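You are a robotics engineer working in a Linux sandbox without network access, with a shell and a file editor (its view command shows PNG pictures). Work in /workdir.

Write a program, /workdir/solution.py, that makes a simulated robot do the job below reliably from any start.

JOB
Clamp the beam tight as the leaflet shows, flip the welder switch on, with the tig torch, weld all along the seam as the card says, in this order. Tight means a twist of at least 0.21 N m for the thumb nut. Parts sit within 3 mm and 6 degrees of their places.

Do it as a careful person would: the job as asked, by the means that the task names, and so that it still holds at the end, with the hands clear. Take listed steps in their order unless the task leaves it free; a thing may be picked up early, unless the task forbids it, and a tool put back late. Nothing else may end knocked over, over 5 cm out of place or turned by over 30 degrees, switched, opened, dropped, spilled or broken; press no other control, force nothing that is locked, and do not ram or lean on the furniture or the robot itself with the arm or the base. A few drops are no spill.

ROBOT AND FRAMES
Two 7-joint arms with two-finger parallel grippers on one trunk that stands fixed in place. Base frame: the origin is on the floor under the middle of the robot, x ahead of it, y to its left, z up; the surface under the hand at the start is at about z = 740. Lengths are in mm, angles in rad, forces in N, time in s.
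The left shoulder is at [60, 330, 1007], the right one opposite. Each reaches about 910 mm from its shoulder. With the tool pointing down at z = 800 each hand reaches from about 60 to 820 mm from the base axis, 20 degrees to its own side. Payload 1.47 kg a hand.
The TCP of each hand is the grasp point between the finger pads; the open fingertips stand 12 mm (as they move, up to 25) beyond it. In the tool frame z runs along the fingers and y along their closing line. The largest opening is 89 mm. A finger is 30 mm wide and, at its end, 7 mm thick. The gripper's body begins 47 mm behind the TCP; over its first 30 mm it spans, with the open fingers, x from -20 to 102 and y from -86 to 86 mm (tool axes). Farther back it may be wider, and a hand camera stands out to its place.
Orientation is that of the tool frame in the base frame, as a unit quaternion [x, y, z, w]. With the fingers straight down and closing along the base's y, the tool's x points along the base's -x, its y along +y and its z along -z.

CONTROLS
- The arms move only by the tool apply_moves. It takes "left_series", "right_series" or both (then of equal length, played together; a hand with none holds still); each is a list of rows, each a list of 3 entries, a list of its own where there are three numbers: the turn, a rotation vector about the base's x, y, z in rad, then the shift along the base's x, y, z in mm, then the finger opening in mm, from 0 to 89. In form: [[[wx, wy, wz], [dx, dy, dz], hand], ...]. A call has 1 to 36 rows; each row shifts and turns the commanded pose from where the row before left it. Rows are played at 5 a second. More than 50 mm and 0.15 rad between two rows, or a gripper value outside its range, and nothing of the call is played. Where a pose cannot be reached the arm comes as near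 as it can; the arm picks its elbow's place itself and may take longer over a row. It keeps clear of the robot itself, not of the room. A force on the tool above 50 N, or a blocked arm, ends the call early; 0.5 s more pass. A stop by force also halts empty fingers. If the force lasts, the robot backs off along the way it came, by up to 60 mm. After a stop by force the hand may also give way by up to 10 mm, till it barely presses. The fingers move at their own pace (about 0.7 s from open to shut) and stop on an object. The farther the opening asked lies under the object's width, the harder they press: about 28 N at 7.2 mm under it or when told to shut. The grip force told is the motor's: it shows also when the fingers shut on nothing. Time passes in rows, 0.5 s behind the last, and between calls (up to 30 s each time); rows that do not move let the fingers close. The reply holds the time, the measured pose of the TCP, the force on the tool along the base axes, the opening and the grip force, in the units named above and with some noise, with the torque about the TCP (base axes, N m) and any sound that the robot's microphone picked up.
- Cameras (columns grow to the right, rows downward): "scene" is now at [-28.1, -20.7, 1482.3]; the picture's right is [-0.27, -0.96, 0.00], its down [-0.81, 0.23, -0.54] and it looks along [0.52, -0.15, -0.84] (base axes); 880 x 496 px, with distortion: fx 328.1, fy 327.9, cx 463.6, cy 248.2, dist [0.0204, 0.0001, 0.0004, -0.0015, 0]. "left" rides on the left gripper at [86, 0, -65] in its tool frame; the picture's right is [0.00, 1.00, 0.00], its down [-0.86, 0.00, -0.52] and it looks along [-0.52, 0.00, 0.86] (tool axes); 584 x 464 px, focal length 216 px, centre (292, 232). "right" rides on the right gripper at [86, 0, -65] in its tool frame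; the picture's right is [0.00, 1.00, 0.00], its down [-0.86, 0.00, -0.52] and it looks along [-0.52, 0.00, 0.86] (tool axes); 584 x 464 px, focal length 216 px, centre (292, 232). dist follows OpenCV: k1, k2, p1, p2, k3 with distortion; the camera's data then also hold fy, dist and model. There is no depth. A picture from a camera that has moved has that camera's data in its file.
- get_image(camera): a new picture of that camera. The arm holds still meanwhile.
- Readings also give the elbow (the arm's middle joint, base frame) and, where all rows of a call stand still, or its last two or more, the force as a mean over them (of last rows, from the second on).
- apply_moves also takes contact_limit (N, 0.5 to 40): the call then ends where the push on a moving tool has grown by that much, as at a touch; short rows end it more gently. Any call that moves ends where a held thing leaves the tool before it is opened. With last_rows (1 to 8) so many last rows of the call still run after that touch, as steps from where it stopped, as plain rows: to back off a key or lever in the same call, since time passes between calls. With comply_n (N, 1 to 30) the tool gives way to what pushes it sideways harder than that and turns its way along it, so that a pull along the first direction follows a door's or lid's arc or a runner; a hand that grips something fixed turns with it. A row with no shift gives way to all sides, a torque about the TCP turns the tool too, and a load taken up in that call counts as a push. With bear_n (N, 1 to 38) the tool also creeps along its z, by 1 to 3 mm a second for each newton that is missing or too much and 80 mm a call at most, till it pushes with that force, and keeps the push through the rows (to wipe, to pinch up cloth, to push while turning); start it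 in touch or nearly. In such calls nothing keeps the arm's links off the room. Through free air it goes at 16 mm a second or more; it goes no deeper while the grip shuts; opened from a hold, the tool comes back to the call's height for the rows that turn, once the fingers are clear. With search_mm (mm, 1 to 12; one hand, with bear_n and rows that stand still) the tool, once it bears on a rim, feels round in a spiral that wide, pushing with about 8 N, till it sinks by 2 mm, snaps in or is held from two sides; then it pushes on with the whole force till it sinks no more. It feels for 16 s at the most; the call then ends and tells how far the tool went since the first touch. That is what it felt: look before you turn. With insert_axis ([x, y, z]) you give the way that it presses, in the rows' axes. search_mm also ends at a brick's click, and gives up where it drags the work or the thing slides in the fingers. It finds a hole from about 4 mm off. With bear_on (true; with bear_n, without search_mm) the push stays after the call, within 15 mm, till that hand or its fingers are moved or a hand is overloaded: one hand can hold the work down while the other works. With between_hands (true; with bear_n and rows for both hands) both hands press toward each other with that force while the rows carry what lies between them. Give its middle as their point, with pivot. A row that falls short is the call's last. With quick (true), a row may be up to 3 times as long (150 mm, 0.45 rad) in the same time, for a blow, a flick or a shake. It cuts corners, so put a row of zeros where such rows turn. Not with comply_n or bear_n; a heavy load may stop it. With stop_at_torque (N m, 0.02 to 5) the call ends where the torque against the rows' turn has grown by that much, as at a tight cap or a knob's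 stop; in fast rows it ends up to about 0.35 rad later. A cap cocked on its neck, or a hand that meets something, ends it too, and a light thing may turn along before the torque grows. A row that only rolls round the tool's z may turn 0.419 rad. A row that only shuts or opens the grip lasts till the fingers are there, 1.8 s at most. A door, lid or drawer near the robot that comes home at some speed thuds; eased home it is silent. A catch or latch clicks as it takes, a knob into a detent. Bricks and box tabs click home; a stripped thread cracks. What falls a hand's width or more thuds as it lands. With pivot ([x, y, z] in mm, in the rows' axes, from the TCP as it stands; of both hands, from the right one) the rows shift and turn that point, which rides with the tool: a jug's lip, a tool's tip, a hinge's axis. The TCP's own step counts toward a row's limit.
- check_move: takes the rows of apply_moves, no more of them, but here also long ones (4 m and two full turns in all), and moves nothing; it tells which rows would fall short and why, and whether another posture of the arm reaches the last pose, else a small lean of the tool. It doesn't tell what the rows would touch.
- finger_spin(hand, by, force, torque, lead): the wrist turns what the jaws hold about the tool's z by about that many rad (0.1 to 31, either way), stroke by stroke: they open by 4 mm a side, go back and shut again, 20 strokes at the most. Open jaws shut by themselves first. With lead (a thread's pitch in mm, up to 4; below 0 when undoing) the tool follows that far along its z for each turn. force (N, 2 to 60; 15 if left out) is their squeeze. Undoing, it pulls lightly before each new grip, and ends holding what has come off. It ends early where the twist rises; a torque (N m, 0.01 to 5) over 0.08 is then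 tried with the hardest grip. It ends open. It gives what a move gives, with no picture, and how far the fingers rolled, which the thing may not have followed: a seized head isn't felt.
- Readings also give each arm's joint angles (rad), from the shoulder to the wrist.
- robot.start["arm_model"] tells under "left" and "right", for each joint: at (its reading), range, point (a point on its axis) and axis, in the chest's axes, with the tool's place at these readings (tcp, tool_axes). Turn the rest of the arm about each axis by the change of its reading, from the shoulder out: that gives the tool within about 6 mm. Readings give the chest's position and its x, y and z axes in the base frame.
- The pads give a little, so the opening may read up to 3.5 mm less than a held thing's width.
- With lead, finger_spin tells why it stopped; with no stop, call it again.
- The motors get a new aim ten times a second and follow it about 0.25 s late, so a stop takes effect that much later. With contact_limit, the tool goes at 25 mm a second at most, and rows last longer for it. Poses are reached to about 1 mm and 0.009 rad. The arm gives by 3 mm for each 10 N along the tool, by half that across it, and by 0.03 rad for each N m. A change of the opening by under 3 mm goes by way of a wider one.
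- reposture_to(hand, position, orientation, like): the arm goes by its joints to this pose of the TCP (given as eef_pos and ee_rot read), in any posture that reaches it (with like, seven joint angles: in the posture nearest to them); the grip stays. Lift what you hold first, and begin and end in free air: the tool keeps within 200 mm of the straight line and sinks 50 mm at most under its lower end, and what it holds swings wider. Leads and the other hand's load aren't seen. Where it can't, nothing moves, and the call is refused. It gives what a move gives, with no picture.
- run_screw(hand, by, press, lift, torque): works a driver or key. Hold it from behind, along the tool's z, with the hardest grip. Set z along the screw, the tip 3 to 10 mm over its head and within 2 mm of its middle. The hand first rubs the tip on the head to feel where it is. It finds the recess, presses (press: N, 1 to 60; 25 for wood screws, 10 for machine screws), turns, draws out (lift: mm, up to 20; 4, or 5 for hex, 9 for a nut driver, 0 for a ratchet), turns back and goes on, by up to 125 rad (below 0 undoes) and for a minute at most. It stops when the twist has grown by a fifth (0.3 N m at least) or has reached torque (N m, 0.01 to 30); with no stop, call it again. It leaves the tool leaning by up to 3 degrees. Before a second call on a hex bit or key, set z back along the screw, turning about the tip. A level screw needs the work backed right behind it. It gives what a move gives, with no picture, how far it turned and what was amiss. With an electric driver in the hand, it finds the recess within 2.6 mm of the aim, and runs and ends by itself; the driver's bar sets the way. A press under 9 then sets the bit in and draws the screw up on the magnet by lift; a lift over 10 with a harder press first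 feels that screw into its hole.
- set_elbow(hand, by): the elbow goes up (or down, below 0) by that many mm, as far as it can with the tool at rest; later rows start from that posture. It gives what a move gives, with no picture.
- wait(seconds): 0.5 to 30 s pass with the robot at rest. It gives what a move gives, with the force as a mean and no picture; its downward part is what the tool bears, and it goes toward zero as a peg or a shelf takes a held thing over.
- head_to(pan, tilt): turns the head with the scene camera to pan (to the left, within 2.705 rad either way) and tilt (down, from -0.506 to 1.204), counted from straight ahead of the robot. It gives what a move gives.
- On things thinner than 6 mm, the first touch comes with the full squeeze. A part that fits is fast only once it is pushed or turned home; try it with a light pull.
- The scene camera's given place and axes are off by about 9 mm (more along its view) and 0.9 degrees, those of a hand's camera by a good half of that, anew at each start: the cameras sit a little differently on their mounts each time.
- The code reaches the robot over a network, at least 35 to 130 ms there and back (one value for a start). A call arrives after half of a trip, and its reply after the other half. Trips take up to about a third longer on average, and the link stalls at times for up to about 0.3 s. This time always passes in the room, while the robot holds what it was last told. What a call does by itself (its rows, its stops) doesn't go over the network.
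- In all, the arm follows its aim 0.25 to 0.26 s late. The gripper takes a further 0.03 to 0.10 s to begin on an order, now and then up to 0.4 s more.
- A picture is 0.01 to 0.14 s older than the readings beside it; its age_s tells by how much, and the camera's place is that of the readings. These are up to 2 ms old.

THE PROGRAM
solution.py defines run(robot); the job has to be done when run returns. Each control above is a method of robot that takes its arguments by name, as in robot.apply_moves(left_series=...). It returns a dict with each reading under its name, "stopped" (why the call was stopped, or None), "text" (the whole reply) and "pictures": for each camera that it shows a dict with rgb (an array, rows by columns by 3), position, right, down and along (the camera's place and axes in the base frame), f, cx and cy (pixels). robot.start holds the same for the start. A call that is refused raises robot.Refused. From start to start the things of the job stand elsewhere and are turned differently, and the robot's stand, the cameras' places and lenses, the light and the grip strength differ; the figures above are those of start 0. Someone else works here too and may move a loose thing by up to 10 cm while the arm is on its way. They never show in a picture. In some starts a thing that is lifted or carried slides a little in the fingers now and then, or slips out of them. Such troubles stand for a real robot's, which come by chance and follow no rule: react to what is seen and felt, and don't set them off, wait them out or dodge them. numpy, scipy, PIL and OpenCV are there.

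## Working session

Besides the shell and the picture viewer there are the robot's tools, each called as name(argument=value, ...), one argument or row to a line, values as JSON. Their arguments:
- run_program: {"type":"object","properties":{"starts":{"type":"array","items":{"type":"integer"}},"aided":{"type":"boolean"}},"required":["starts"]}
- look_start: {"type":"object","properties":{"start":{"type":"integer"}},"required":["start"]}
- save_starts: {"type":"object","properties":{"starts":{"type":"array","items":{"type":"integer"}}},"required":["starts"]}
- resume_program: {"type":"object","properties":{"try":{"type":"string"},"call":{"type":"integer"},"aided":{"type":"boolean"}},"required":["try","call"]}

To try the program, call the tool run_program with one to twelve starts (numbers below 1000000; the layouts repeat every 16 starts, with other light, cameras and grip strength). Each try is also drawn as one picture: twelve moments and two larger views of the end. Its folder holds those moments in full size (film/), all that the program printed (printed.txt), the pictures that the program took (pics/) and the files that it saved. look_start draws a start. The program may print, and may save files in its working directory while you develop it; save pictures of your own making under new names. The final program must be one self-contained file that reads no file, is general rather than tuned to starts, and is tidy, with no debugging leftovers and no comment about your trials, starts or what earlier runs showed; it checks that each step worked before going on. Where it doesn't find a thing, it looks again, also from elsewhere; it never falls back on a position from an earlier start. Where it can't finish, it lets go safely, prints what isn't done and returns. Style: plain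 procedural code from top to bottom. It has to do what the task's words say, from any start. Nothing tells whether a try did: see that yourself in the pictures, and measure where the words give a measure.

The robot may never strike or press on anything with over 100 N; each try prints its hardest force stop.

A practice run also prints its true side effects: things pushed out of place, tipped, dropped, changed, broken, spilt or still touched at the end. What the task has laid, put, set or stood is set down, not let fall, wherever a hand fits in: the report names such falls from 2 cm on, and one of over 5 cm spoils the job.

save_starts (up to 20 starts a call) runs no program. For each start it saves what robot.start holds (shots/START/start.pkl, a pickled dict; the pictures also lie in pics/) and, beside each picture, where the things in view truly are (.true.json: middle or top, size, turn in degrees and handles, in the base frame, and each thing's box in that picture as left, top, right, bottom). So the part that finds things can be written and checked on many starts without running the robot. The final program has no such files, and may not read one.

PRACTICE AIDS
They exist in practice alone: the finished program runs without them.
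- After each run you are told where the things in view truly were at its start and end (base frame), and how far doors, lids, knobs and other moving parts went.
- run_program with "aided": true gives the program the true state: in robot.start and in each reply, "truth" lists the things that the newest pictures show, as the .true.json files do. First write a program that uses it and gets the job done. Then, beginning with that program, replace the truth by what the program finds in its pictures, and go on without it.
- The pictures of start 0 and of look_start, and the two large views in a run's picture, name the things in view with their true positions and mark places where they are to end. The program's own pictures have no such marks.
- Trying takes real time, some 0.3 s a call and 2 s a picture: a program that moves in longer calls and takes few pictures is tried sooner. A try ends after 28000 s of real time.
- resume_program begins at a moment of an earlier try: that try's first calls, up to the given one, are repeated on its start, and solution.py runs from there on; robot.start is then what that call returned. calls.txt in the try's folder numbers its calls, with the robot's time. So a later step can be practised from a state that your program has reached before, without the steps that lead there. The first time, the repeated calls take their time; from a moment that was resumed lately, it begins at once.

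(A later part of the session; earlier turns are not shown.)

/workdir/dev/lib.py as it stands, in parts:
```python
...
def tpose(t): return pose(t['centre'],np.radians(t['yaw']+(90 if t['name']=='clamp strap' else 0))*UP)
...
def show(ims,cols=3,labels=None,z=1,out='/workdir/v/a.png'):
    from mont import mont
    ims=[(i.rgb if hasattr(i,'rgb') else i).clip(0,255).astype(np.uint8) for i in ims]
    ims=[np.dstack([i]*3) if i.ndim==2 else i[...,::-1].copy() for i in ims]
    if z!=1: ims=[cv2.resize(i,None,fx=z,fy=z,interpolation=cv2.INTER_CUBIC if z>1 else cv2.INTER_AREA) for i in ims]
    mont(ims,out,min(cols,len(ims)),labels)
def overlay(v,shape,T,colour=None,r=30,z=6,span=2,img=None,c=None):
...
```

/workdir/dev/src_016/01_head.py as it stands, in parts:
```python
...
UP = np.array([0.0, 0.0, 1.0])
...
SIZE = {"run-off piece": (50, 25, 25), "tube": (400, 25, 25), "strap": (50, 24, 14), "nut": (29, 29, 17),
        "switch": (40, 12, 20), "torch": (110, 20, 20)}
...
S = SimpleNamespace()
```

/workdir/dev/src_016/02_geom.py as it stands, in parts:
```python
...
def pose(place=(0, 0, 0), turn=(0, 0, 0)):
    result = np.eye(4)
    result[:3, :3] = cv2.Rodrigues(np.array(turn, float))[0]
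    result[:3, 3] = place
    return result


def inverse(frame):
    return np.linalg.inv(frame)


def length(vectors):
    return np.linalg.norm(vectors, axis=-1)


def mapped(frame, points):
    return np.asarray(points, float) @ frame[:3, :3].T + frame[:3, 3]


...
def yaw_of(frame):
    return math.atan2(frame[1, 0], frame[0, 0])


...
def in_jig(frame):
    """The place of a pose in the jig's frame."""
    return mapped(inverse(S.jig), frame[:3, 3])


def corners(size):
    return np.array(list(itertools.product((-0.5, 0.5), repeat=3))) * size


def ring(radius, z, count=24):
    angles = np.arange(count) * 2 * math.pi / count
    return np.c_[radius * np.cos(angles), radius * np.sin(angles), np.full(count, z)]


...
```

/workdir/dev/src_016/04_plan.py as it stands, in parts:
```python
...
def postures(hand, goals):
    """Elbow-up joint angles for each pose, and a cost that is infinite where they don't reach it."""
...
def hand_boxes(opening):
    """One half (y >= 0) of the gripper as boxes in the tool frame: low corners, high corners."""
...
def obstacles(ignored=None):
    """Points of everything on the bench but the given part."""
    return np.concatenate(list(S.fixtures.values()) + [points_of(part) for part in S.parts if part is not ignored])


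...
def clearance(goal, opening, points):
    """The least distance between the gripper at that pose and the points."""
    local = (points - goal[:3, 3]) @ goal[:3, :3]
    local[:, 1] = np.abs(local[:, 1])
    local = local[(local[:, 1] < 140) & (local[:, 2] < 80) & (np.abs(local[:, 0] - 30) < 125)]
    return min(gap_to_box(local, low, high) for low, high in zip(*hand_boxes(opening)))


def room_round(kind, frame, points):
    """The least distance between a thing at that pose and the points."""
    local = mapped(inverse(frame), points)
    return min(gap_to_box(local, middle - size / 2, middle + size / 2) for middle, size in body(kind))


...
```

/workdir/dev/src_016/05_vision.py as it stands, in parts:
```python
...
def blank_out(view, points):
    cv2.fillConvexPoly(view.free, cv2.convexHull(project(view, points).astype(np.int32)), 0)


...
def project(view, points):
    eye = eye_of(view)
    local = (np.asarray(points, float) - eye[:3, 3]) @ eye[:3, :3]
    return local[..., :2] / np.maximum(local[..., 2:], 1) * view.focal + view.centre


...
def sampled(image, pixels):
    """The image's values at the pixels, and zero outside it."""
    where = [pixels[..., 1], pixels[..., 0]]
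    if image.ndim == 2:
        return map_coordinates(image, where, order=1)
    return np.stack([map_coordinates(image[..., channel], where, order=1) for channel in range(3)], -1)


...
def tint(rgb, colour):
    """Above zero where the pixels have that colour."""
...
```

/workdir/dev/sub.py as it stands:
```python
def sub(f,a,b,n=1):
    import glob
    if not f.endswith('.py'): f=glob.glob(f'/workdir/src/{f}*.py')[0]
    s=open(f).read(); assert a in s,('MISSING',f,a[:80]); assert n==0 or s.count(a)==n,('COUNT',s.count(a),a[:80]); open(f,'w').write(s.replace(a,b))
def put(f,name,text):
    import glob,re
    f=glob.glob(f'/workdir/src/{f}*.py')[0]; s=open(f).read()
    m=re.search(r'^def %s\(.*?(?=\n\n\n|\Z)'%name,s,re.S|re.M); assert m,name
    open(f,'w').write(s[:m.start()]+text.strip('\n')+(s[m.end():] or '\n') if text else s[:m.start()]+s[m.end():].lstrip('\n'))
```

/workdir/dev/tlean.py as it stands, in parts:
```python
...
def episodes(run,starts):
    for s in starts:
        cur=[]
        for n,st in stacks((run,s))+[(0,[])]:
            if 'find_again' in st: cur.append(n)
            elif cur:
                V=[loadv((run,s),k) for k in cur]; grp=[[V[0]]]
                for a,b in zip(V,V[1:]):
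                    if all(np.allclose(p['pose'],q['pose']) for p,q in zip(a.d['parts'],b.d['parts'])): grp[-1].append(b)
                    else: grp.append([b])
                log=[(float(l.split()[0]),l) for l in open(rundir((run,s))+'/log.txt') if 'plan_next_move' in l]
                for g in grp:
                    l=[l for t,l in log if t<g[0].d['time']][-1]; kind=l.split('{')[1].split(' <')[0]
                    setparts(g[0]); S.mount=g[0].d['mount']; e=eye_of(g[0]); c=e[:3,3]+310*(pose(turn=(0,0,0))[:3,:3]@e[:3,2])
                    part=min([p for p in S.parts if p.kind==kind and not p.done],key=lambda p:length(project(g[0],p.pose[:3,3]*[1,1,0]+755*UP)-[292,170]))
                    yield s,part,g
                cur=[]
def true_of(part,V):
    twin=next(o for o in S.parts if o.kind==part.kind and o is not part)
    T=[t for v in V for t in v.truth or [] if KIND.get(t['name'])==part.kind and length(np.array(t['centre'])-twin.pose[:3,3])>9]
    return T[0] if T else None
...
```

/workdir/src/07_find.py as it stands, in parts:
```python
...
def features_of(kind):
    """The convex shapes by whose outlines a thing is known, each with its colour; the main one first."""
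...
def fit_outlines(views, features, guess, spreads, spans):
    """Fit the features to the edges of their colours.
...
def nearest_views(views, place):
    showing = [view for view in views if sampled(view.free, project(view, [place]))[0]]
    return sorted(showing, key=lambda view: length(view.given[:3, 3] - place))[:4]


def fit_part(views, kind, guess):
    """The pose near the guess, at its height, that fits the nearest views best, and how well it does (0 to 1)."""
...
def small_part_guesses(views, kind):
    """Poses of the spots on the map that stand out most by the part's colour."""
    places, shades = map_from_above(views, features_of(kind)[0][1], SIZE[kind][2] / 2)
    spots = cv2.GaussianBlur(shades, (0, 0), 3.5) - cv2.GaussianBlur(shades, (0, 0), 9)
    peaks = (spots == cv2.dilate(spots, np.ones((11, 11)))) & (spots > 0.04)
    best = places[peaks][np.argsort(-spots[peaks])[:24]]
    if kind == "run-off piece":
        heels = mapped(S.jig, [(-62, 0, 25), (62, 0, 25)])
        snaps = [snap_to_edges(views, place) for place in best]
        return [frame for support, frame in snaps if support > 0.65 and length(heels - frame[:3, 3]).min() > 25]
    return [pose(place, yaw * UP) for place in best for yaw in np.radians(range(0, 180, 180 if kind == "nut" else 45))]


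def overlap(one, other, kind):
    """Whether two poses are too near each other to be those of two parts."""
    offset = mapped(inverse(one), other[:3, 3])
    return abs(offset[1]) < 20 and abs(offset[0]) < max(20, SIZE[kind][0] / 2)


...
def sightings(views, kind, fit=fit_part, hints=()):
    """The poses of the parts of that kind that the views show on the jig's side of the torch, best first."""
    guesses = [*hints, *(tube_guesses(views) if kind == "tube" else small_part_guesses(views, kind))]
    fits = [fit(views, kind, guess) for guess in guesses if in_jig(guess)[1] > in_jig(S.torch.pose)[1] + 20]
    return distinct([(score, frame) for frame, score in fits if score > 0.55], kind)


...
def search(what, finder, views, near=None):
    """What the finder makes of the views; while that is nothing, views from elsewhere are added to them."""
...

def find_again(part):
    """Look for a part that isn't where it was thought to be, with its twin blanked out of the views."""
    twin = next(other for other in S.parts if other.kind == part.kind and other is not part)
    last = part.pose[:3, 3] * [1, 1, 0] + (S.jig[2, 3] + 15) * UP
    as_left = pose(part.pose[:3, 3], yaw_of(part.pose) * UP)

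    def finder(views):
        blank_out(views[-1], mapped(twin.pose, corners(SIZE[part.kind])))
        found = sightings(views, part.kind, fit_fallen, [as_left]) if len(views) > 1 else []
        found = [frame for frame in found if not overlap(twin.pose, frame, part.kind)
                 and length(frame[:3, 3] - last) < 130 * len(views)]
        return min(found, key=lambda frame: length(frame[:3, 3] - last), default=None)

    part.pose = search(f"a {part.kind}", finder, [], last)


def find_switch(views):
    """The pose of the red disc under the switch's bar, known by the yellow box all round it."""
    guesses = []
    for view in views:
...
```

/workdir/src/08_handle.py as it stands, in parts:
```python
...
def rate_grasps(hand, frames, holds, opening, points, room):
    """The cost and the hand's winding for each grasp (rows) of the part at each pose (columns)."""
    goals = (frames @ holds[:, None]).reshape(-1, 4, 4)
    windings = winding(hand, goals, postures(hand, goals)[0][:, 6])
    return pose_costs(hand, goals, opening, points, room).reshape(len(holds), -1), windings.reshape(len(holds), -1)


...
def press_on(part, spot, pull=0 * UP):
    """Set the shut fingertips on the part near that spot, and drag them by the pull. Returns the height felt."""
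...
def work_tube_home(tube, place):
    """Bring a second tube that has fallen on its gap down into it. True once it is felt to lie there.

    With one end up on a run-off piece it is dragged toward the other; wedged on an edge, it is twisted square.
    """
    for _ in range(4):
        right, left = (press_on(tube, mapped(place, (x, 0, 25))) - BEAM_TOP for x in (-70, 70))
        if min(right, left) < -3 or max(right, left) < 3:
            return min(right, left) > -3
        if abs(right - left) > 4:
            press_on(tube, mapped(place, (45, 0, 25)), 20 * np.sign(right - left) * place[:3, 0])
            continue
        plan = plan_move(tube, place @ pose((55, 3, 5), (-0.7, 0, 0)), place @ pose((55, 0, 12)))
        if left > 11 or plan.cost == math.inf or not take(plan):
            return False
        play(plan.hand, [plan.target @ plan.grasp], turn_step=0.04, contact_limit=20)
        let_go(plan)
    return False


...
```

```bash
cd /workdir/dev; python3 - <<'E'
from sub import *
sub('07','if support > 0.65 and','if support > 0.4 and')
put('07','find_again','''
def find_again(part):
    """Look for a part that isn't where it was thought to be, with its twin blanked out of the views."""
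    kind, others = part.kind, obstacles(part)
    twin = next(other for other in S.parts if other.kind == kind and other is not part)
    last = part.pose[:3, 3] * [1, 1, 0] + (S.jig[2, 3] + 15) * UP
    as_left = pose(part.pose[:3, 3], yaw_of(part.pose) * UP)

    def plausible(frame, reach):
        is_shadow = kind == "run-off piece" and room_round(kind, frame, others) < -3
        return not is_shadow and not overlap(twin.pose, frame, kind) and length(frame[:3, 3] - last) < reach

    def finder(views):
        blank_out(views[-1], mapped(twin.pose, corners(SIZE[kind])))
        found = sightings(views, kind, fit_fallen, [as_left]) if len(views) > 1 else []
        return next((frame for frame in found if plausible(frame, 140 * len(views))), None)

    part.pose = search(f"a {kind}", finder, [], last)
''')
sub('08','press_on(tube, mapped(place, (x, 0, 25)))','press_on(tube, mapped(place, (x, 7, 25)))')
sub('08','press_on(tube, mapped(place, (45, 0, 25)),','press_on(tube, mapped(place, (45, 7, 25)),')
put('04','pose_costs','''
def off_bench(goals, opening):
    """Whether the hand at each pose comes from above and keeps off the bench; only the fingertips may come close."""
    low, high = hand_boxes(opening)
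    low[:, 1] = -high[:, 1]
    upward = np.array(goals)[:, None, 2]
    heights = upward[..., 3] + np.minimum(low * upward[..., :3], high * upward[..., :3]).sum(2) - S.jig[2, 3]
    return (heights > [0, 3, 6, 6, 6, 6]).all(1) & (upward[:, 0, 2] < -0.55)


def pose_costs(hand, goals, opening, points, room):
    """How awkward each pose is: for the arm, and for want of that much room round the gripper."""
    costs = np.where(off_bench(goals, opening), postures(hand, goals)[1], np.inf)
    for index in np.flatnonzero(np.isfinite(costs)):
        gap = clearance(goals[index], opening, points)
        costs[index] += 3 * max(0, 1 - gap / room) ** 2 + 4 * (gap < 0) if gap > -3 else np.inf
    return costs
''')
E
cat > t.py <<'E'
import lib
from tlean import *
for run,starts in eval(sys.argv[1]):
  seen=set()
  for s,part,V in episodes(run,starts):
    if len(sys.argv)>2 and part.kind not in sys.argv[2]: continue
    t=true_of(part,V)
    if not t or tuple(np.round(t['centre'])) in seen: continue
    seen.add(tuple(np.round(t['centre'])))
    used=[]
    def mv(near=None):
        for v in V[:5]: used.append(v); yield v
    lib.more_views=mv; t0=time.time(); last=in_jig(part.pose)
    try: find_again(part); r=str(in_jig(part.pose).round())+' tilt %.0f'%np.degrees(np.arccos(min(1,part.pose[2,2])))
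    except RuntimeError as e: r='LOST'
    if r=='LOST' or length(part.pose[:3,3]-t['centre'])>2.5 or part.pose[2,2]<0.99999 or len(used)>2: print(run,s,V[0].n,part.kind,'last',last.round(),'true',t and in_jig(tpose(t)).round(),'->',r,'err %.0f'%length(part.pose[:3,3]-t['centre']),len(used),'%.1fs'%(time.time()-t0),flush=True)
E
python3 t.py '[(15,[0,1,2,4,6,9,10,11]),(21,[0,1])]' > /tmp/a.txt & python3 t.py '[(21,[2,3,4,5,6,7,9,10,11,13])]'; wait; cat /tmp/a.txt
```

```text
21 2 32 strap last [43.  1. 84.] true [80. 55. 16.] -> [81. 58. 12.] tilt 18 err 5 2 0.5s
21 2 41 strap last [-86. 107.  44.] true [-144.  222.   12.] -> [-144.  222.   14.] tilt 91 err 2 2 0.7s
21 2 48 strap last [-143.  225.   13.] true [-172.  203.   12.] -> [-171.  205.   16.] tilt 79 err 4 2 0.4s
21 2 55 strap last [-171.  206.   13.] true [-199.  197.   12.] -> [-198.  199.   17.] tilt 76 err 5 2 0.5s
21 2 61 strap last [-198.  200.   14.] true [-229.  189.   12.] -> [-228.  190.   16.] tilt 77 err 5 2 0.4s
21 3 40 nut last [43.  1. 83.] true [-34.  86.  26.] -> [-36.  88.  24.] tilt 41 err 3 3 0.7s
21 3 48 nut last [-34.  87.  26.] true [-48.  83.  26.] -> [-48.  84.  25.] tilt 85 err 2 2 0.3s
21 3 92 nut last [-39.  -0.  58.] true [-42.   0.  59.] -> [-43.   1.  57.] tilt 16 err 3 2 0.2s
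21 4 30 strap last [42.  1. 84.] true [41. -0. 44.] -> [41. -0. 44.] tilt 0 err 0 2 0.5s
21 4 38 strap last [-41.   1.  83.] true [-17.   1.  37.] -> LOST err 52 5 3.1s
21 5 21 run-off piece last [ 3. 49. 50.] true [  5. 189.  24.] -> LOST err 142 2 1.5s
21 6 27 tube last [13.  1. 67.] true [-8.  7. 37.] -> [-8. 10. 35.] tilt 3 err 4 2 0.7s
21 6 29 tube last [-121.   17.   10.] true [-120.   14.   12.] -> [-121.   16.   10.] tilt 0 err 3 2 0.5s
21 6 32 strap last [ 54. 115.  55.] true [ 69. 259.  12.] -> [ 69. 259.  12.] tilt 30 err 1 2 0.4s
21 6 50 nut last [ 19. 142.  56.] true [  6. 282.  14.] -> LOST err 147 5 1.2s
21 7 22 run-off piece last [  -7. -214.   31.] true [  19. -213.   34.] -> [  19. -214.   34.] tilt 28 err 0 2 1.4s
21 7 32 tube last [13.  0. 67.] true [-10.  -0.  28.] -> [-4.  1. 24.] tilt 0 err 7 2 1.0s
21 7 42 strap last [-55.  56.  78.] true [-83. 202.  16.] -> [-83. 202.  16.] tilt 20 err 0 2 0.5s
21 7 48 nut last [42. -0. 85.] true [41. 57. 20.] -> LOST err 86 5 1.5s
21 7 85 nut last [45.  0. 60.] true [42.  1. 59.] -> [41.  2. 57.] tilt 17 err 3 2 0.2s
21 9 18 run-off piece last [ -40. -104.   49.] true [-83.  57.  18.] -> [-88.  62.  12.] tilt 0 err 9 2 1.6s
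21 9 24 run-off piece last [-83.  58.  21.] true [-82.  57.  20.] -> [-84.  57.  21.] tilt 43 err 2 2 1.3s
21 9 26 run-off piece last [-84.  57.  22.] true [-85.  71.  12.] -> [-87.  70.  15.] tilt 21 err 4 2 1.2s
21 9 34 run-off piece last [-86.  70.  16.] true [-85.  45.  12.] -> [-86.  44.  17.] tilt 16 err 5 2 1.3s
21 9 42 run-off piece last [-87.  45.  12.] true [-85.  76.  12.] -> [-87.  46.  12.] tilt 0 err 30 2 1.3s
21 10 35 strap last [-44. 110.  55.] true [-35. 239.  24.] -> [-35. 238.  24.] tilt 29 err 1 2 0.5s
21 10 46 nut last [-43.   1.  84.] true [-28.  34.  26.] -> LOST err 68 5 1.8s
21 11 43 strap last [22. 53. 77.] true [-47. 165.  31.] -> [-45. 164.  33.] tilt 30 err 3 2 0.5s
21 11 49 strap last [-41.  -0.  82.] true [-94.  92.  13.] -> [-94.  92.  13.] tilt 16 err 1 2 0.5s
21 11 55 nut last [41. -1. 85.] true [233. -86.  14.] -> LOST err 221 5 0.9s
21 13 18 run-off piece last [-65.  14.  89.] true [-96. 141.  26.] -> [-96. 141.  25.] tilt 37 err 1 2 1.4s
21 13 28 tube last [12.  1. 68.] true [-15. -19.  33.] -> [-16. -17.  24.] tilt 0 err 9 2 0.5s
21 13 33 strap last [41. -1. 83.] true [115.  28.   7.] -> [115.  28.  10.] tilt 15 err 4 2 0.5s
21 13 36 strap last [116.  29.  62.] true [106.  37.   7.] -> [105.  36.  10.] tilt 6 err 3 2 0.5s
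21 13 40 strap last [  0. -62.  44.] true [-21. -62.  37.] -> LOST err 22 5 2.5s
15 0 18 run-off piece last [-80. -25.  64.] true [-138.   99.   24.] -> [-138.  100.   21.] tilt 27 err 3 2 1.2s
15 1 50 nut last [-41.  -0.  84.] true [-415.   -6. -732.] -> LOST err 898 5 0.8s
15 4 27 tube last [13. -0. 66.] true [-8.  5. 37.] -> [-9.  6. 35.] tilt 4 err 3 2 0.8s
15 6 29 tube last [-13.  -1.  87.] true [-13.  -5.  41.] -> [-13.  -4.  24.] tilt 0 err 17 2 0.7s
15 9 29 tube last [-11.  -1.  89.] true [-16. -11.  41.] -> [205. 330.  12.] tilt 0 err 407 5 2.9s
15 10 30 tube last [15.  1. 66.] true [-59.  16.  54.] -> [-61.  18.  50.] tilt 1 err 4 2 0.7s
15 10 34 tube last [-12.  -0.  86.] true [-16.  -1.  29.] -> [-22.   8.  24.] tilt 0 err 12 2 0.6s
15 10 36 tube last [-22.   8.  24.] true [-16.  -1.  30.] -> [-23.   8.  24.] tilt 0 err 13 2 0.7s
21 0 18 run-off piece last [-69. -52.  64.] true [-136.   43.   12.] -> LOST err 127 2 1.6s
21 0 53 tube last [12.  0. 68.] true [-86. -16.  16.] -> [218. 364.  12.] tilt 0 err 487 3 1.2s
21 0 69 tube last [-127.  -72.   12.] true [-95. -16.  12.] -> [-127.  -71.   12.] tilt 0 err 64 2 0.5s
21 0 75 tube last [-134.  -68.   12.] true [-94. -16.  12.] -> [-135.  -68.   12.] tilt 0 err 66 2 0.7s
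21 0 77 tube last [-135.  -68.   12.] true [-93. -16.  12.] -> [-135.  -68.   12.] tilt 0 err 66 2 0.8s
21 1 40 strap last [39. 46. 24.] true [64. 66. 19.] -> [64. 66. 24.] tilt 4 err 5 2 0.5s
21 1 45 strap last [-42.   1.  83.] true [-18.  69.  32.] -> [-18.  69.  32.] tilt 34 err 0 2 1.0s
21 1 49 strap last [  0. -62.  44.] true [ -8. -62.  36.] -> [ -8. -62.  36.] tilt 50 err 1 2 0.5s
21 1 53 strap last [   0. -168.   44.] true [ -21. -168.   37.] -> LOST err 22 5 2.8s
```

```bash
cd /workdir/dev; cat > t2.py <<'E'
import lib
from tlean import *
ims=[];lab=[]
for s0,n0 in ((3,40),(3,48),(6,50),(7,48),(10,46),(11,55)):
  for s,part,V in episodes(21,[s0]):
    if V[0].n!=n0: continue
    t=true_of(part,V); T=tpose(t); kind='nut'; views=V[:2]
    G=[g for g in small_part_guesses(views,kind) if length((g-T)[:2,3])<30]
    print(s,n0,in_jig(T).round(),[in_jig(g).round() for g in G],{k:v for k,v in t.items() if k in('size','yaw')})
    if not G: continue
    vs=nearest_views(views,G[0][:3,3]); fits=[]
    for yaw in np.radians(range(0,180,45)):
        f,sc=fit_outlines(vs,features_of(kind)[:1],G[0]@pose(6*UP,np.pi/2*np.array([np.cos(yaw),np.sin(yaw),0])),(10,10,10,.5,.5,0),(6,4,2)); fits.append((f,sc))
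        print('    %.2f'%sc,in_jig(f).round(),f[:3,2])
    f,sc=max(fits,key=lambda x:x[1])
    for F in (f,f@pose(4.2*UP,(np.pi,0,0))):
        P=mapped(F,np.r_[ring(5.5,-7),ring(3,-8)])
        print('   collar',F[:3,2],[ '%.2f %.2f'%((tint(sampled(v.rgb,project(v,P)),'yellow')>-0.08).mean(),tint(sampled(v.rgb,project(v,P)),'yellow').mean()) for v in vs])
    for v in vs[:2]: ims.append(overlay(v,features_of(kind)[0][0],f,r=20,z=8)); lab.append('%d v%d'%(s,v.n))
show(ims,4,lab)
E
python3 t2.py
```

```text
3 40 [-34.  86.  26.] [array([-36.,  96.,  20.])] {'size': [29.0, 29.0, 17.0], 'yaw': 13.0}
    0.56 [-36.  93.  26.] [ 0.19 -0.94 -0.29]
    0.63 [-36.  93.  28.] [ 0.31 -0.88 -0.36]
    0.49 [-36.  91.  22.] [ 0.44 -0.44  0.78]
    0.54 [-33.  89.  27.] [0.09 0.95 0.31]
   collar [ 0.31 -0.88 -0.36] ['0.00 -0.18', '0.00 -0.13']
   collar [-0.31  0.88  0.36] ['1.00 0.05', '1.00 -0.02']
3 48 [-48.  83.  26.] [array([-51.,  87.,  20.])] {'size': [29.0, 29.0, 17.0], 'yaw': 13.0}
    0.75 [-49.  88.  31.] [ 0.19 -0.97 -0.17]
    0.86 [-49.  88.  26.] [ 0.23 -0.97 -0.05]
    0.30 [-50.  87.  25.] [ 0.51 -0.85  0.09]
    0.74 [-48.  84.  27.] [-0.14  0.99  0.09]
   collar [ 0.23 -0.97 -0.05] ['0.00 -0.15', '0.00 -0.15']
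   collar [-0.23  0.97  0.05] ['1.00 0.01', '1.00 -0.02']
6 50 [  6. 282.  14.] [array([  6., 294.,   8.])] {'size': [29.0, 29.0, 17.0], 'yaw': 159.0}
    0.86 [  8. 287.  14.] [-0.36 -0.92 -0.12]
    0.51 [  5. 288.  10.] [ 0.63 -0.71  0.32]
    0.52 [  9. 289.  14.] [0.59 0.6  0.54]
    0.85 [  6. 283.  13.] [0.39 0.91 0.12]
   collar [-0.36 -0.92 -0.12] ['0.00 -0.17', '0.00 -0.17']
   collar [0.36 0.92 0.12] ['1.00 0.00', '1.00 -0.01']
7 48 [41. 57. 20.] [array([45., 51., 20.])] {'size': [29.0, 29.0, 17.0], 'yaw': 111.0}
    0.55 [41. 58. 19.] [ 0.16 -0.85  0.5 ]
    0.51 [40. 57. 22.] [ 0.6  -0.7   0.39]
    0.46 [42. 58. 13.] [ 0.94  0.02 -0.35]
    0.36 [43. 57. 26.] [0.91 0.4  0.14]
   collar [ 0.16 -0.85  0.5 ] ['0.75 -0.04', '0.08 -0.16']
   collar [-0.16  0.85 -0.5 ] ['0.10 -0.14', '0.00 -0.18']
10 46 [-28.  34.  26.] [array([-30.,  30.,  20.])] {'size': [29.0, 29.0, 17.0], 'yaw': 17.0}
    0.84 [-29.  33.  25.] [ 0.23 -0.97 -0.  ]
    0.79 [-28.  33.  24.] [ 0.26 -0.96  0.01]
    0.20 [-27.  26.  32.] [0.98 0.15 0.12]
    0.49 [-28.  29.  26.] [ 0.15  0.99 -0.07]
   collar [ 0.23 -0.97 -0.  ] ['0.00 -0.15', '0.27 -0.09']
   collar [-0.23  0.97  0.  ] ['0.46 -0.05', '0.00 -0.14']
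11 55 [233. -86.  14.] [array([231., -75.,   8.])] {'size': [29.0, 29.0, 17.0], 'yaw': -96.0}
    0.43 [231. -83.  15.] [-0.24 -0.76  0.61]
    0.43 [231. -84.  14.] [ 0.93 -0.36  0.02]
    0.28 [233. -79.  15.] [0.83 0.46 0.31]
    0.21 [229. -80.  13.] [ 0.47  0.88 -0.02]
   collar [-0.24 -0.76  0.61] ['0.38 -0.10']
   collar [ 0.24  0.76 -0.61] ['0.29 -0.11']
```

View /workdir/v/a.png

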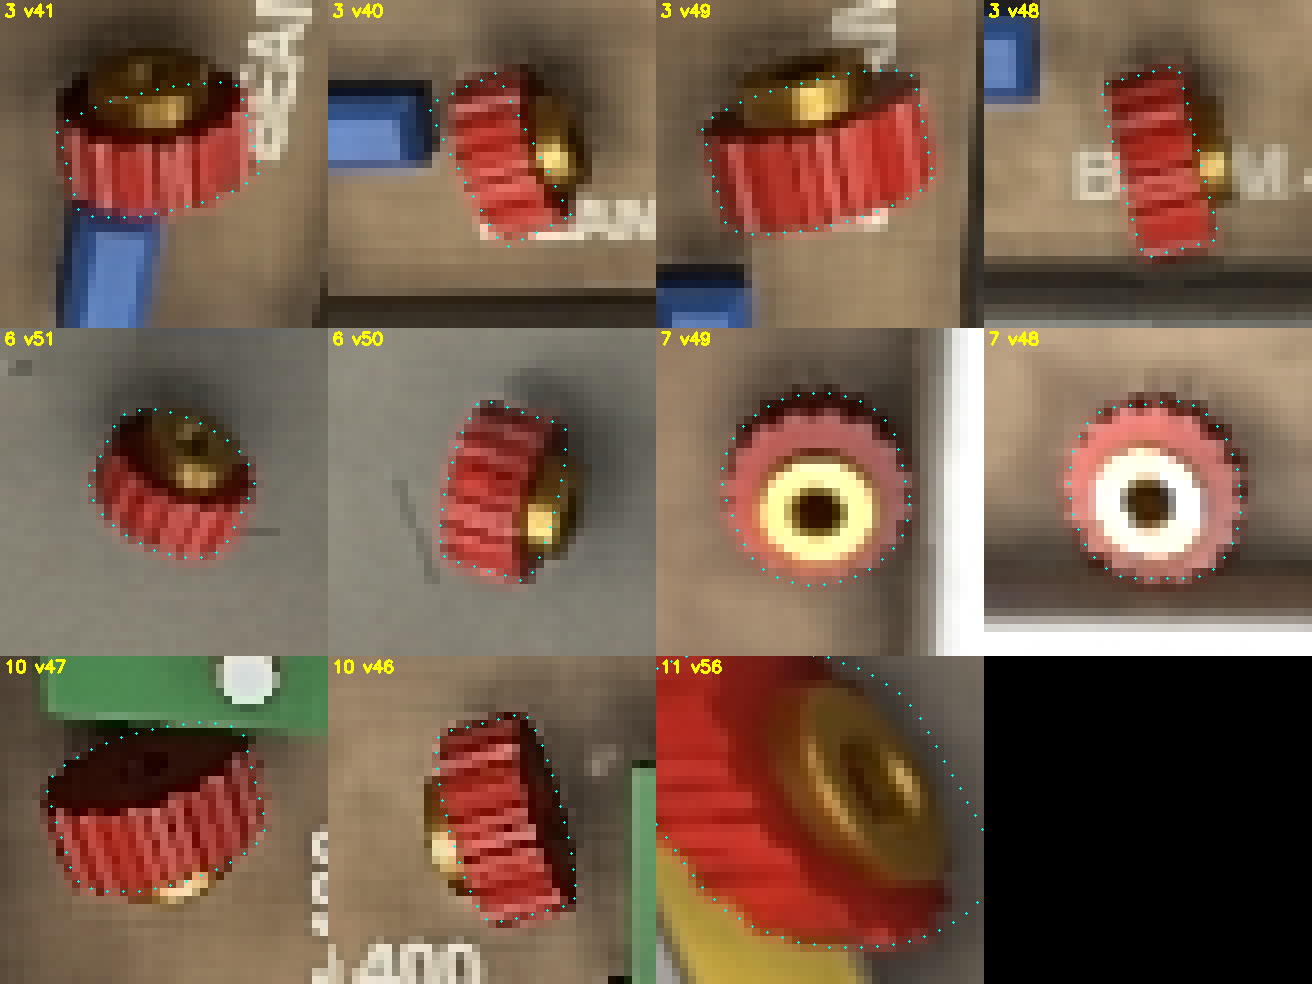

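```bash
cd /workdir/dev; python3 - <<'E'
from sub import *
put('07','fit_fallen','''
def faces_agree(views, frame):
    """Whether a nut at that pose is the right way round: next to the hole its top is red, its underside brass."""
    votes = 0
    for view in views:
        eye = mapped(inverse(frame), view.given[:3, 3])
        face = sampled(view.rgb, project(view, mapped(frame, ring(6.3, 8.5 * np.sign(eye[2])))))
        votes += eye[2] / length(eye) * ((tint(face, "red") > 0).mean() - 0.5)
    return votes > 0


def fit_fallen(views, kind, guess):
    """As fit_part, but the part may lie on something, lean on it or have turned over, where that fits clearly better."""
    fits, views = [fit_part(views, kind, guess)], nearest_views(views, guess[:3, 3])
    roll, pitch = (0, 0.05) if kind == "tube" else (0.5, 0.5)
    starts = [(20, 0, 0), (8, roll, 0), (8, -roll, 0), (12, 0, pitch), (12, 0, -pitch)]
    if kind == "strap":
        starts += [(5, math.pi / 2, 0)]
    if kind == "nut":
        starts += [(0, math.pi, 0)] + [(6, x, y) for x, y, _ in ring(math.pi / 2, 0, 8)]
    for rise, *tilt in starts if views and (fits[0][1] < 0.85 or kind == "nut") else ():
        frame, score = fit_outlines(views, features_of(kind)[:1], guess @ pose(rise * UP, (*tilt, 0)),
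                                    (10, 10, 10, roll, pitch, 0.5 * (kind != "nut")), (6, 4, 2))
        if frame[2, 3] > S.jig[2, 3] + SIZE[kind][2] / 2 - 3 * (frame[2, 2] < 0):
            fits.append((frame, score - 0.15))
    fits = [fit for fit in fits if kind != "nut" or faces_agree(views, fit[0])]
    return max(fits, key=lambda fit: fit[1], default=(guess, 0))
''')
E
cat > t2.py <<'E'
import lib
from tlean import *
_f=lib.fit_outlines
def spy(views,feat,guess,*a):
    f,sc=_f(views,feat,guess,*a)
    if sc>0.45 or guess[2,2]<-0.9 or len(feat)>1: print('    start %.1f -> %.2f'%(guess[2,2],sc),in_jig(f).round(),f[:3,2],faces_agree(views,f))
    return f,sc
lib.fit_outlines=spy
for s0,n0 in ((3,40),(3,48),(6,50),(7,48),(10,46),(11,55)):
  for s,part,V in episodes(21,[s0]):
    if V[0].n!=n0: continue
    t=true_of(part,V); T=tpose(t); kind='nut'; views=V[:2]
    G=[g for g in small_part_guesses(views,kind) if length((g-T)[:2,3])<30]
    print(s,n0,in_jig(T).round(),[in_jig(g).round() for g in G])
    f,sc=fit_fallen(views,kind,G[0])
E
python3 t2.py
```

```text
3 40 [-34.  86.  26.] [array([-36.,  96.,  20.])]
    start 1.0 -> 0.52 [-35.  88.  20.] [0. 0. 1.] True
    start 0.9 -> 0.55 [-34.  88.  24.] [-0.11 -0.33  0.94] True
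    start 0.9 -> 0.60 [-35.  90.  25.] [-0.22  0.9   0.38] True
    start 0.9 -> 0.58 [-34.  89.  27.] [ 0.12 -0.99  0.02] False
    start -1.0 -> 0.58 [-33.  85.  29.] [-0.17  0.46 -0.87] False
    start 0.0 -> 0.56 [-36.  93.  26.] [ 0.19 -0.94 -0.29] False
    start 0.0 -> 0.63 [-36.  93.  28.] [ 0.31 -0.88 -0.36] False
    start 0.0 -> 0.49 [-36.  91.  22.] [ 0.44 -0.44  0.78] True
    start 0.0 -> 0.54 [-33.  89.  27.] [0.09 0.95 0.31] True
    start 0.0 -> 0.65 [-34.  87.  26.] [-0.27  0.94  0.21] True
    start -0.0 -> 0.63 [-35.  88.  27.] [-0.32  0.9   0.3 ] True
    start 0.0 -> 0.51 [-34.  88.  25.] [-0.75  0.65  0.06] True
    start 0.0 -> 0.60 [-35.  93.  26.] [ 0.02 -0.97 -0.25] False
3 48 [-48.  83.  26.] [array([-51.,  87.,  20.])]
    start 1.0 -> 0.26 [-48.  83.  20.] [0. 0. 1.] True
    start 0.9 -> 0.82 [-48.  84.  26.] [-0.22  0.97  0.1 ] True
    start -1.0 -> 0.70 [-48.  83.  26.] [-0.15  0.99 -0.01] True
    start 0.0 -> 0.75 [-49.  88.  31.] [ 0.19 -0.97 -0.17] False
    start 0.0 -> 0.86 [-49.  88.  26.] [ 0.23 -0.97 -0.05] False
    start 0.0 -> 0.74 [-48.  84.  27.] [-0.14  0.99  0.09] True
    start 0.0 -> 0.85 [-48.  84.  26.] [-0.22  0.97  0.06] True
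    start -0.0 -> 0.71 [-48.  86.  27.] [-0.22  0.95  0.24] False
    start 0.0 -> 0.78 [-49.  88.  25.] [ 0.19 -0.98 -0.07] False
6 50 [  6. 282.  14.] [array([  6., 294.,   8.])]
    start 1.0 -> 0.49 [  6. 286.   8.] [0. 0. 1.] True
    start 0.9 -> 0.52 [  6. 285.  10.] [ 0.23 -0.17  0.96] True
    start 0.9 -> 0.47 [  8. 287.  12.] [0.28 0.85 0.45] True
    start 0.9 -> 0.62 [  7. 286.  12.] [0.29 0.89 0.36] True
    start -1.0 -> 0.55 [  7. 285.  12.] [-0.24  0.21 -0.95] False
    start 0.0 -> 0.86 [  8. 287.  14.] [-0.36 -0.92 -0.12] False
    start 0.0 -> 0.51 [  5. 288.  10.] [ 0.63 -0.71  0.32] True
    start 0.0 -> 0.52 [  9. 289.  14.] [0.59 0.6  0.54] False
    start 0.0 -> 0.85 [  6. 283.  13.] [0.39 0.91 0.12] True
    start 0.0 -> 0.80 [  7. 285.  12.] [0.41 0.87 0.26] True
    start -0.0 -> 0.48 [  8. 294.   2.] [-0.6   0.74 -0.3 ] False
    start 0.0 -> 0.88 [  8. 287.  13.] [-0.37 -0.92 -0.14] False
7 48 [41. 57. 20.] [array([45., 51., 20.])]
    start 1.0 -> 0.51 [41. 57. 20.] [0. 0. 1.] False
    start 1.0 -> 0.63 [41. 57. 18.] [ 0.18 -0.14  0.97] False
    start 0.9 -> 0.56 [41. 58. 17.] [ 0.17 -0.25  0.95] False
    start 0.9 -> 0.56 [41. 57. 18.] [ 0.19 -0.12  0.98] False
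    start 0.9 -> 0.59 [41. 57. 19.] [ 0.26 -0.02  0.96] False
    start 0.9 -> 0.55 [42. 57. 19.] [-0.54  0.06  0.84] False
    start -1.0 -> 0.56 [41. 57. 19.] [-0.2   0.13 -0.97] True
    start 0.0 -> 0.55 [41. 58. 19.] [ 0.16 -0.85  0.5 ] False
    start 0.0 -> 0.51 [40. 57. 22.] [ 0.6  -0.7   0.39] False
    start 0.0 -> 0.46 [42. 58. 13.] [ 0.94  0.02 -0.35] True
    start -0.0 -> 0.56 [42. 55. 21.] [-0.58  0.73 -0.35] False
    start 0.0 -> 0.46 [43. 56. 20.] [-0.85  0.22 -0.47] False
10 46 [-28.  34.  26.] [array([-30.,  30.,  20.])]
    start 1.0 -> 0.46 [-28.  30.  20.] [0. 0. 1.] True
    start 1.0 -> 0.47 [-28.  31.  21.] [ 0.06 -0.22  0.97] True
    start 0.9 -> 0.62 [-27.  31.  24.] [-0.29  0.73  0.62] True
    start 0.9 -> 0.46 [-29.  30.  23.] [ 0.44 -0.04  0.9 ] True
    start 0.9 -> 0.54 [-27.  30.  24.] [-0.42  0.6   0.68] True
    start -1.0 -> 0.48 [-28.  31.  24.] [-0.08  0.22 -0.97] False
    start 0.0 -> 0.84 [-29.  33.  25.] [ 0.23 -0.97 -0.  ] True
    start 0.0 -> 0.79 [-28.  33.  24.] [ 0.26 -0.96  0.01] True
    start 0.0 -> 0.49 [-28.  29.  26.] [ 0.15  0.99 -0.07] True
    start 0.0 -> 0.84 [-28.  29.  25.] [-0.23  0.97  0.  ] True
    start -0.0 -> 0.88 [-27.  29.  25.] [-0.24  0.97 -0.01] True
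    start 0.0 -> 0.47 [-27.  32.  26.] [-0.4  -0.91 -0.06] True
11 55 [233. -86.  14.] [array([231., -75.,   8.])]
    start 1.0 -> 0.05 [230. -76.   8.] [0. 0. 1.] True
    start 0.9 -> 0.69 [232. -85.  15.] [0.34 0.08 0.94] True
    start -1.0 -> 0.68 [237. -85.  11.] [ 0.61 -0.39 -0.69] False
    start -0.0 -> 0.51 [233. -85.  17.] [-1.    0.02  0.02] False
    start 0.0 -> 0.55 [237. -85.  11.] [-0.72 -0.43  0.55] False
    start 0.0 -> 0.68 [238. -85.  10.] [-0.6  -0.41  0.68] True
```

```bash
cd /workdir/dev; python3 - <<'E'
from sub import *
sub('07','ring(6.3, 8.5 * np.sign(eye[2]))','ring(6.3, 8.5 if eye[2] > 0 else -4.3)')
E
python3 t2.py | grep -v False | grep -A8 '^10 '; cat mkres.py; cat t1.py; cat lg; ./lg 21 7 170 | grep -n "nut" | head -20
```

```text
10 46 [-28.  34.  26.] [array([-30.,  30.,  20.])]
    start 1.0 -> 0.46 [-28.  30.  20.] [0. 0. 1.] True
    start 1.0 -> 0.47 [-28.  31.  21.] [ 0.06 -0.22  0.97] True
    start 0.9 -> 0.62 [-27.  31.  24.] [-0.29  0.73  0.62] True
    start 0.9 -> 0.46 [-29.  30.  23.] [ 0.44 -0.04  0.9 ] True
    start 0.9 -> 0.54 [-27.  30.  24.] [-0.42  0.6   0.68] True
    start 0.0 -> 0.84 [-29.  33.  25.] [ 0.23 -0.97 -0.  ] True
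    start 0.0 -> 0.79 [-28.  33.  24.] [ 0.26 -0.96  0.01] True
    start 0.0 -> 0.47 [-27.  32.  26.] [-0.4  -0.91 -0.06] True
from lib import *
import base64
# mkres.py '[(run,start,time)...]': state at the first view after that time -> dev/res.py (tail); prints the call numbers
states=[]
for run,s,t in eval(sys.argv[1]):
    for n in range(nviews((run,s))):
        d=pickle.load(open(f'{rundir((run,s))}/v{n:03d}.pkl','rb'))
        if d['time']>t: break
    r=[r for r in recs((run,s)) if r['r']['time']==d['time']][0]
    st=start(s%16)
    call=[l.split()[0] for l in open(rundir((run,s))+'/calls.txt') if 'wait' in l and abs(float(l.split()[1])-d['time'])<0.35]
    print(run,s,'view',n,'time',d['time'],'call',call,r['n'])
    states.append(dict(time=d['time'],jig=d['jig'],mount=d['mount'],parts=d['parts'],hand=d['camera'],arm=st['arm_model'],
        first=[v for v in (pickle.load(open(f'{rundir((run,s))}/v{k:03d}.pkl','rb'))['parts'] for k in range(n+1)) if len(v)==10][0]))
open('res.py','w').write('''import base64 as _b
STATES = _pk.loads(_b.b64decode(%r))
def restore(robot):
    d = min(STATES, key=lambda d: abs(d['time'] - robot.start['time']))
    robot.start = dict(robot.start); robot.start.setdefault('arm_model', d['arm']); begin(robot)
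    set_jig(d['jig']); S.mount = d['mount']; S.parked = {d['hand']: False, OTHER[d['hand']]: True}
    for p, f in zip(d['parts'], d['first']):
        if p['kind'] == 'torch': set_torch(p['pose'])
        elif p['kind'] == 'switch': set_switch(shifted(p['pose'], -10 * UP))
        else: S.parts.append(SimpleNamespace(**dict(p, first_pose=f['pose'])))
'''%base64.b64encode(pickle.dumps(states)))
def tr(tag):
    print(tag, [(in_jig(pose(t['centre'])).round(), t['yaw']) for t in D.truth or [] if t['name'] == 'long box tube'])
def trial(robot):
    restore(robot)
    tube = next(p for p in S.parts if p.kind == 'tube' and not p.done)
    look('left'); tr('start')
    plan = plan_move(tube, on_jig(-15.5, 55, 29.5, math.pi / 2) @ pose(turn=(-0.7, 0, 0)), on_jig(-12.4, 55, 36.5, math.pi / 2))
    print(plan.cost, plan.hand, plan.opening, plan.grasp[:3, 3])
    print(take(plan), width(plan.hand)); tr('taken')
    print(play(plan.hand, [plan.target @ plan.grasp], turn_step=0.04, contact_limit=20)); tr('turned')
    let_go(plan); tr('let go')
    stand_clear()
#!/bin/bash
# lg run start : shortened log
cat /workdir/runs/$(printf %03d $1)_start$2/log.txt | sed -E "s/\{(left|right) [0-9.]+\}//; s/\['stopped in row ([0-9]+) \((left|right) hand\): /r\1 /; s/'\]//; s/ 0\.0 0\.0>/>/g; s/the torque grew by the amount asked/TORQUE/" | cut -c1-${3:-150}
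5:  74.1  find_pair [V3 V4 V5 V6 V7 V8 V9 V10 V11 ..] nut -> [<104.0 278.2 8.5|0.0> <36.1 458.7 8.5|0.0>] 
139: 549.4  plan_next_move {nut <104.0 278.2 8.5|0.0>} <42.0 0.0 66.5|0.0> ->  
142: 565.3   DROP nut 9 10 <41.6 -0.2 84.5|-150.0 0.1 0.2>
145: 640.0  find_again {nut <41.2 56.7 20.5|0.0>} -> None (cpu 4.4)
146: 640.0  plan_next_move {nut <41.2 56.7 20.5|0.0>} <42.0 0.0 66.5|0.0> ->  
156: 680.3  find_again {nut <41.8 -0.4 59.9|-179.8>} -> None 
157: 680.3  plan_next_move {nut <41.8 -0.4 59.9|-179.8>} <42.0 0.0 66.5|0.0> ->  
166: 712.5  find_again {nut <41.5 -0.9 59.9|179.7>} -> None 
167: 712.5  plan_next_move {nut <41.5 -0.9 59.9|179.7>} <42.0 0.0 66.5|0.0> ->  
176: 742.9  find_again {nut <41.5 -0.2 59.6|-180.0>} -> None 
177: 742.9  plan_next_move {nut <41.5 -0.2 59.6|-180.0>} <42.0 0.0 66.5|0.0> ->  
186: 774.7  find_again {nut <41.4 -0.0 59.2|179.9>} -> None 
187: 774.7  plan_next_move {nut <41.4 -0.0 59.2|179.9>} <42.0 0.0 66.5|0.0> ->  
197: 805.8  find_again {nut <41.4 -0.3 59.4|-179.6>} -> None 
198: 805.8  plan_next_move {nut <41.4 -0.3 59.4|-179.6>} <42.0 0.0 66.5|0.0> ->  
207: 835.3  find_again {nut <41.6 -0.4 59.5|180.0>} -> None 
208: 835.3  plan_next_move {nut <41.6 -0.4 59.5|180.0>} <42.0 0.0 66.5|0.0> ->  
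217: 866.5  find_again {nut <40.9 1.7 56.8|-1.7 12.4 11.5>} -> None 
218: 866.5  plan_next_move {nut <40.9 1.7 56.8|-1.7 12.4 11.5>} <42.0 0.0 66.5|0.0> ->  (cpu 9.0)
225: 896.9  plan_next_move {nut <104.0 278.2 8.5|180.0>} <42.0 0.0 66.5|0.0> ->  
```

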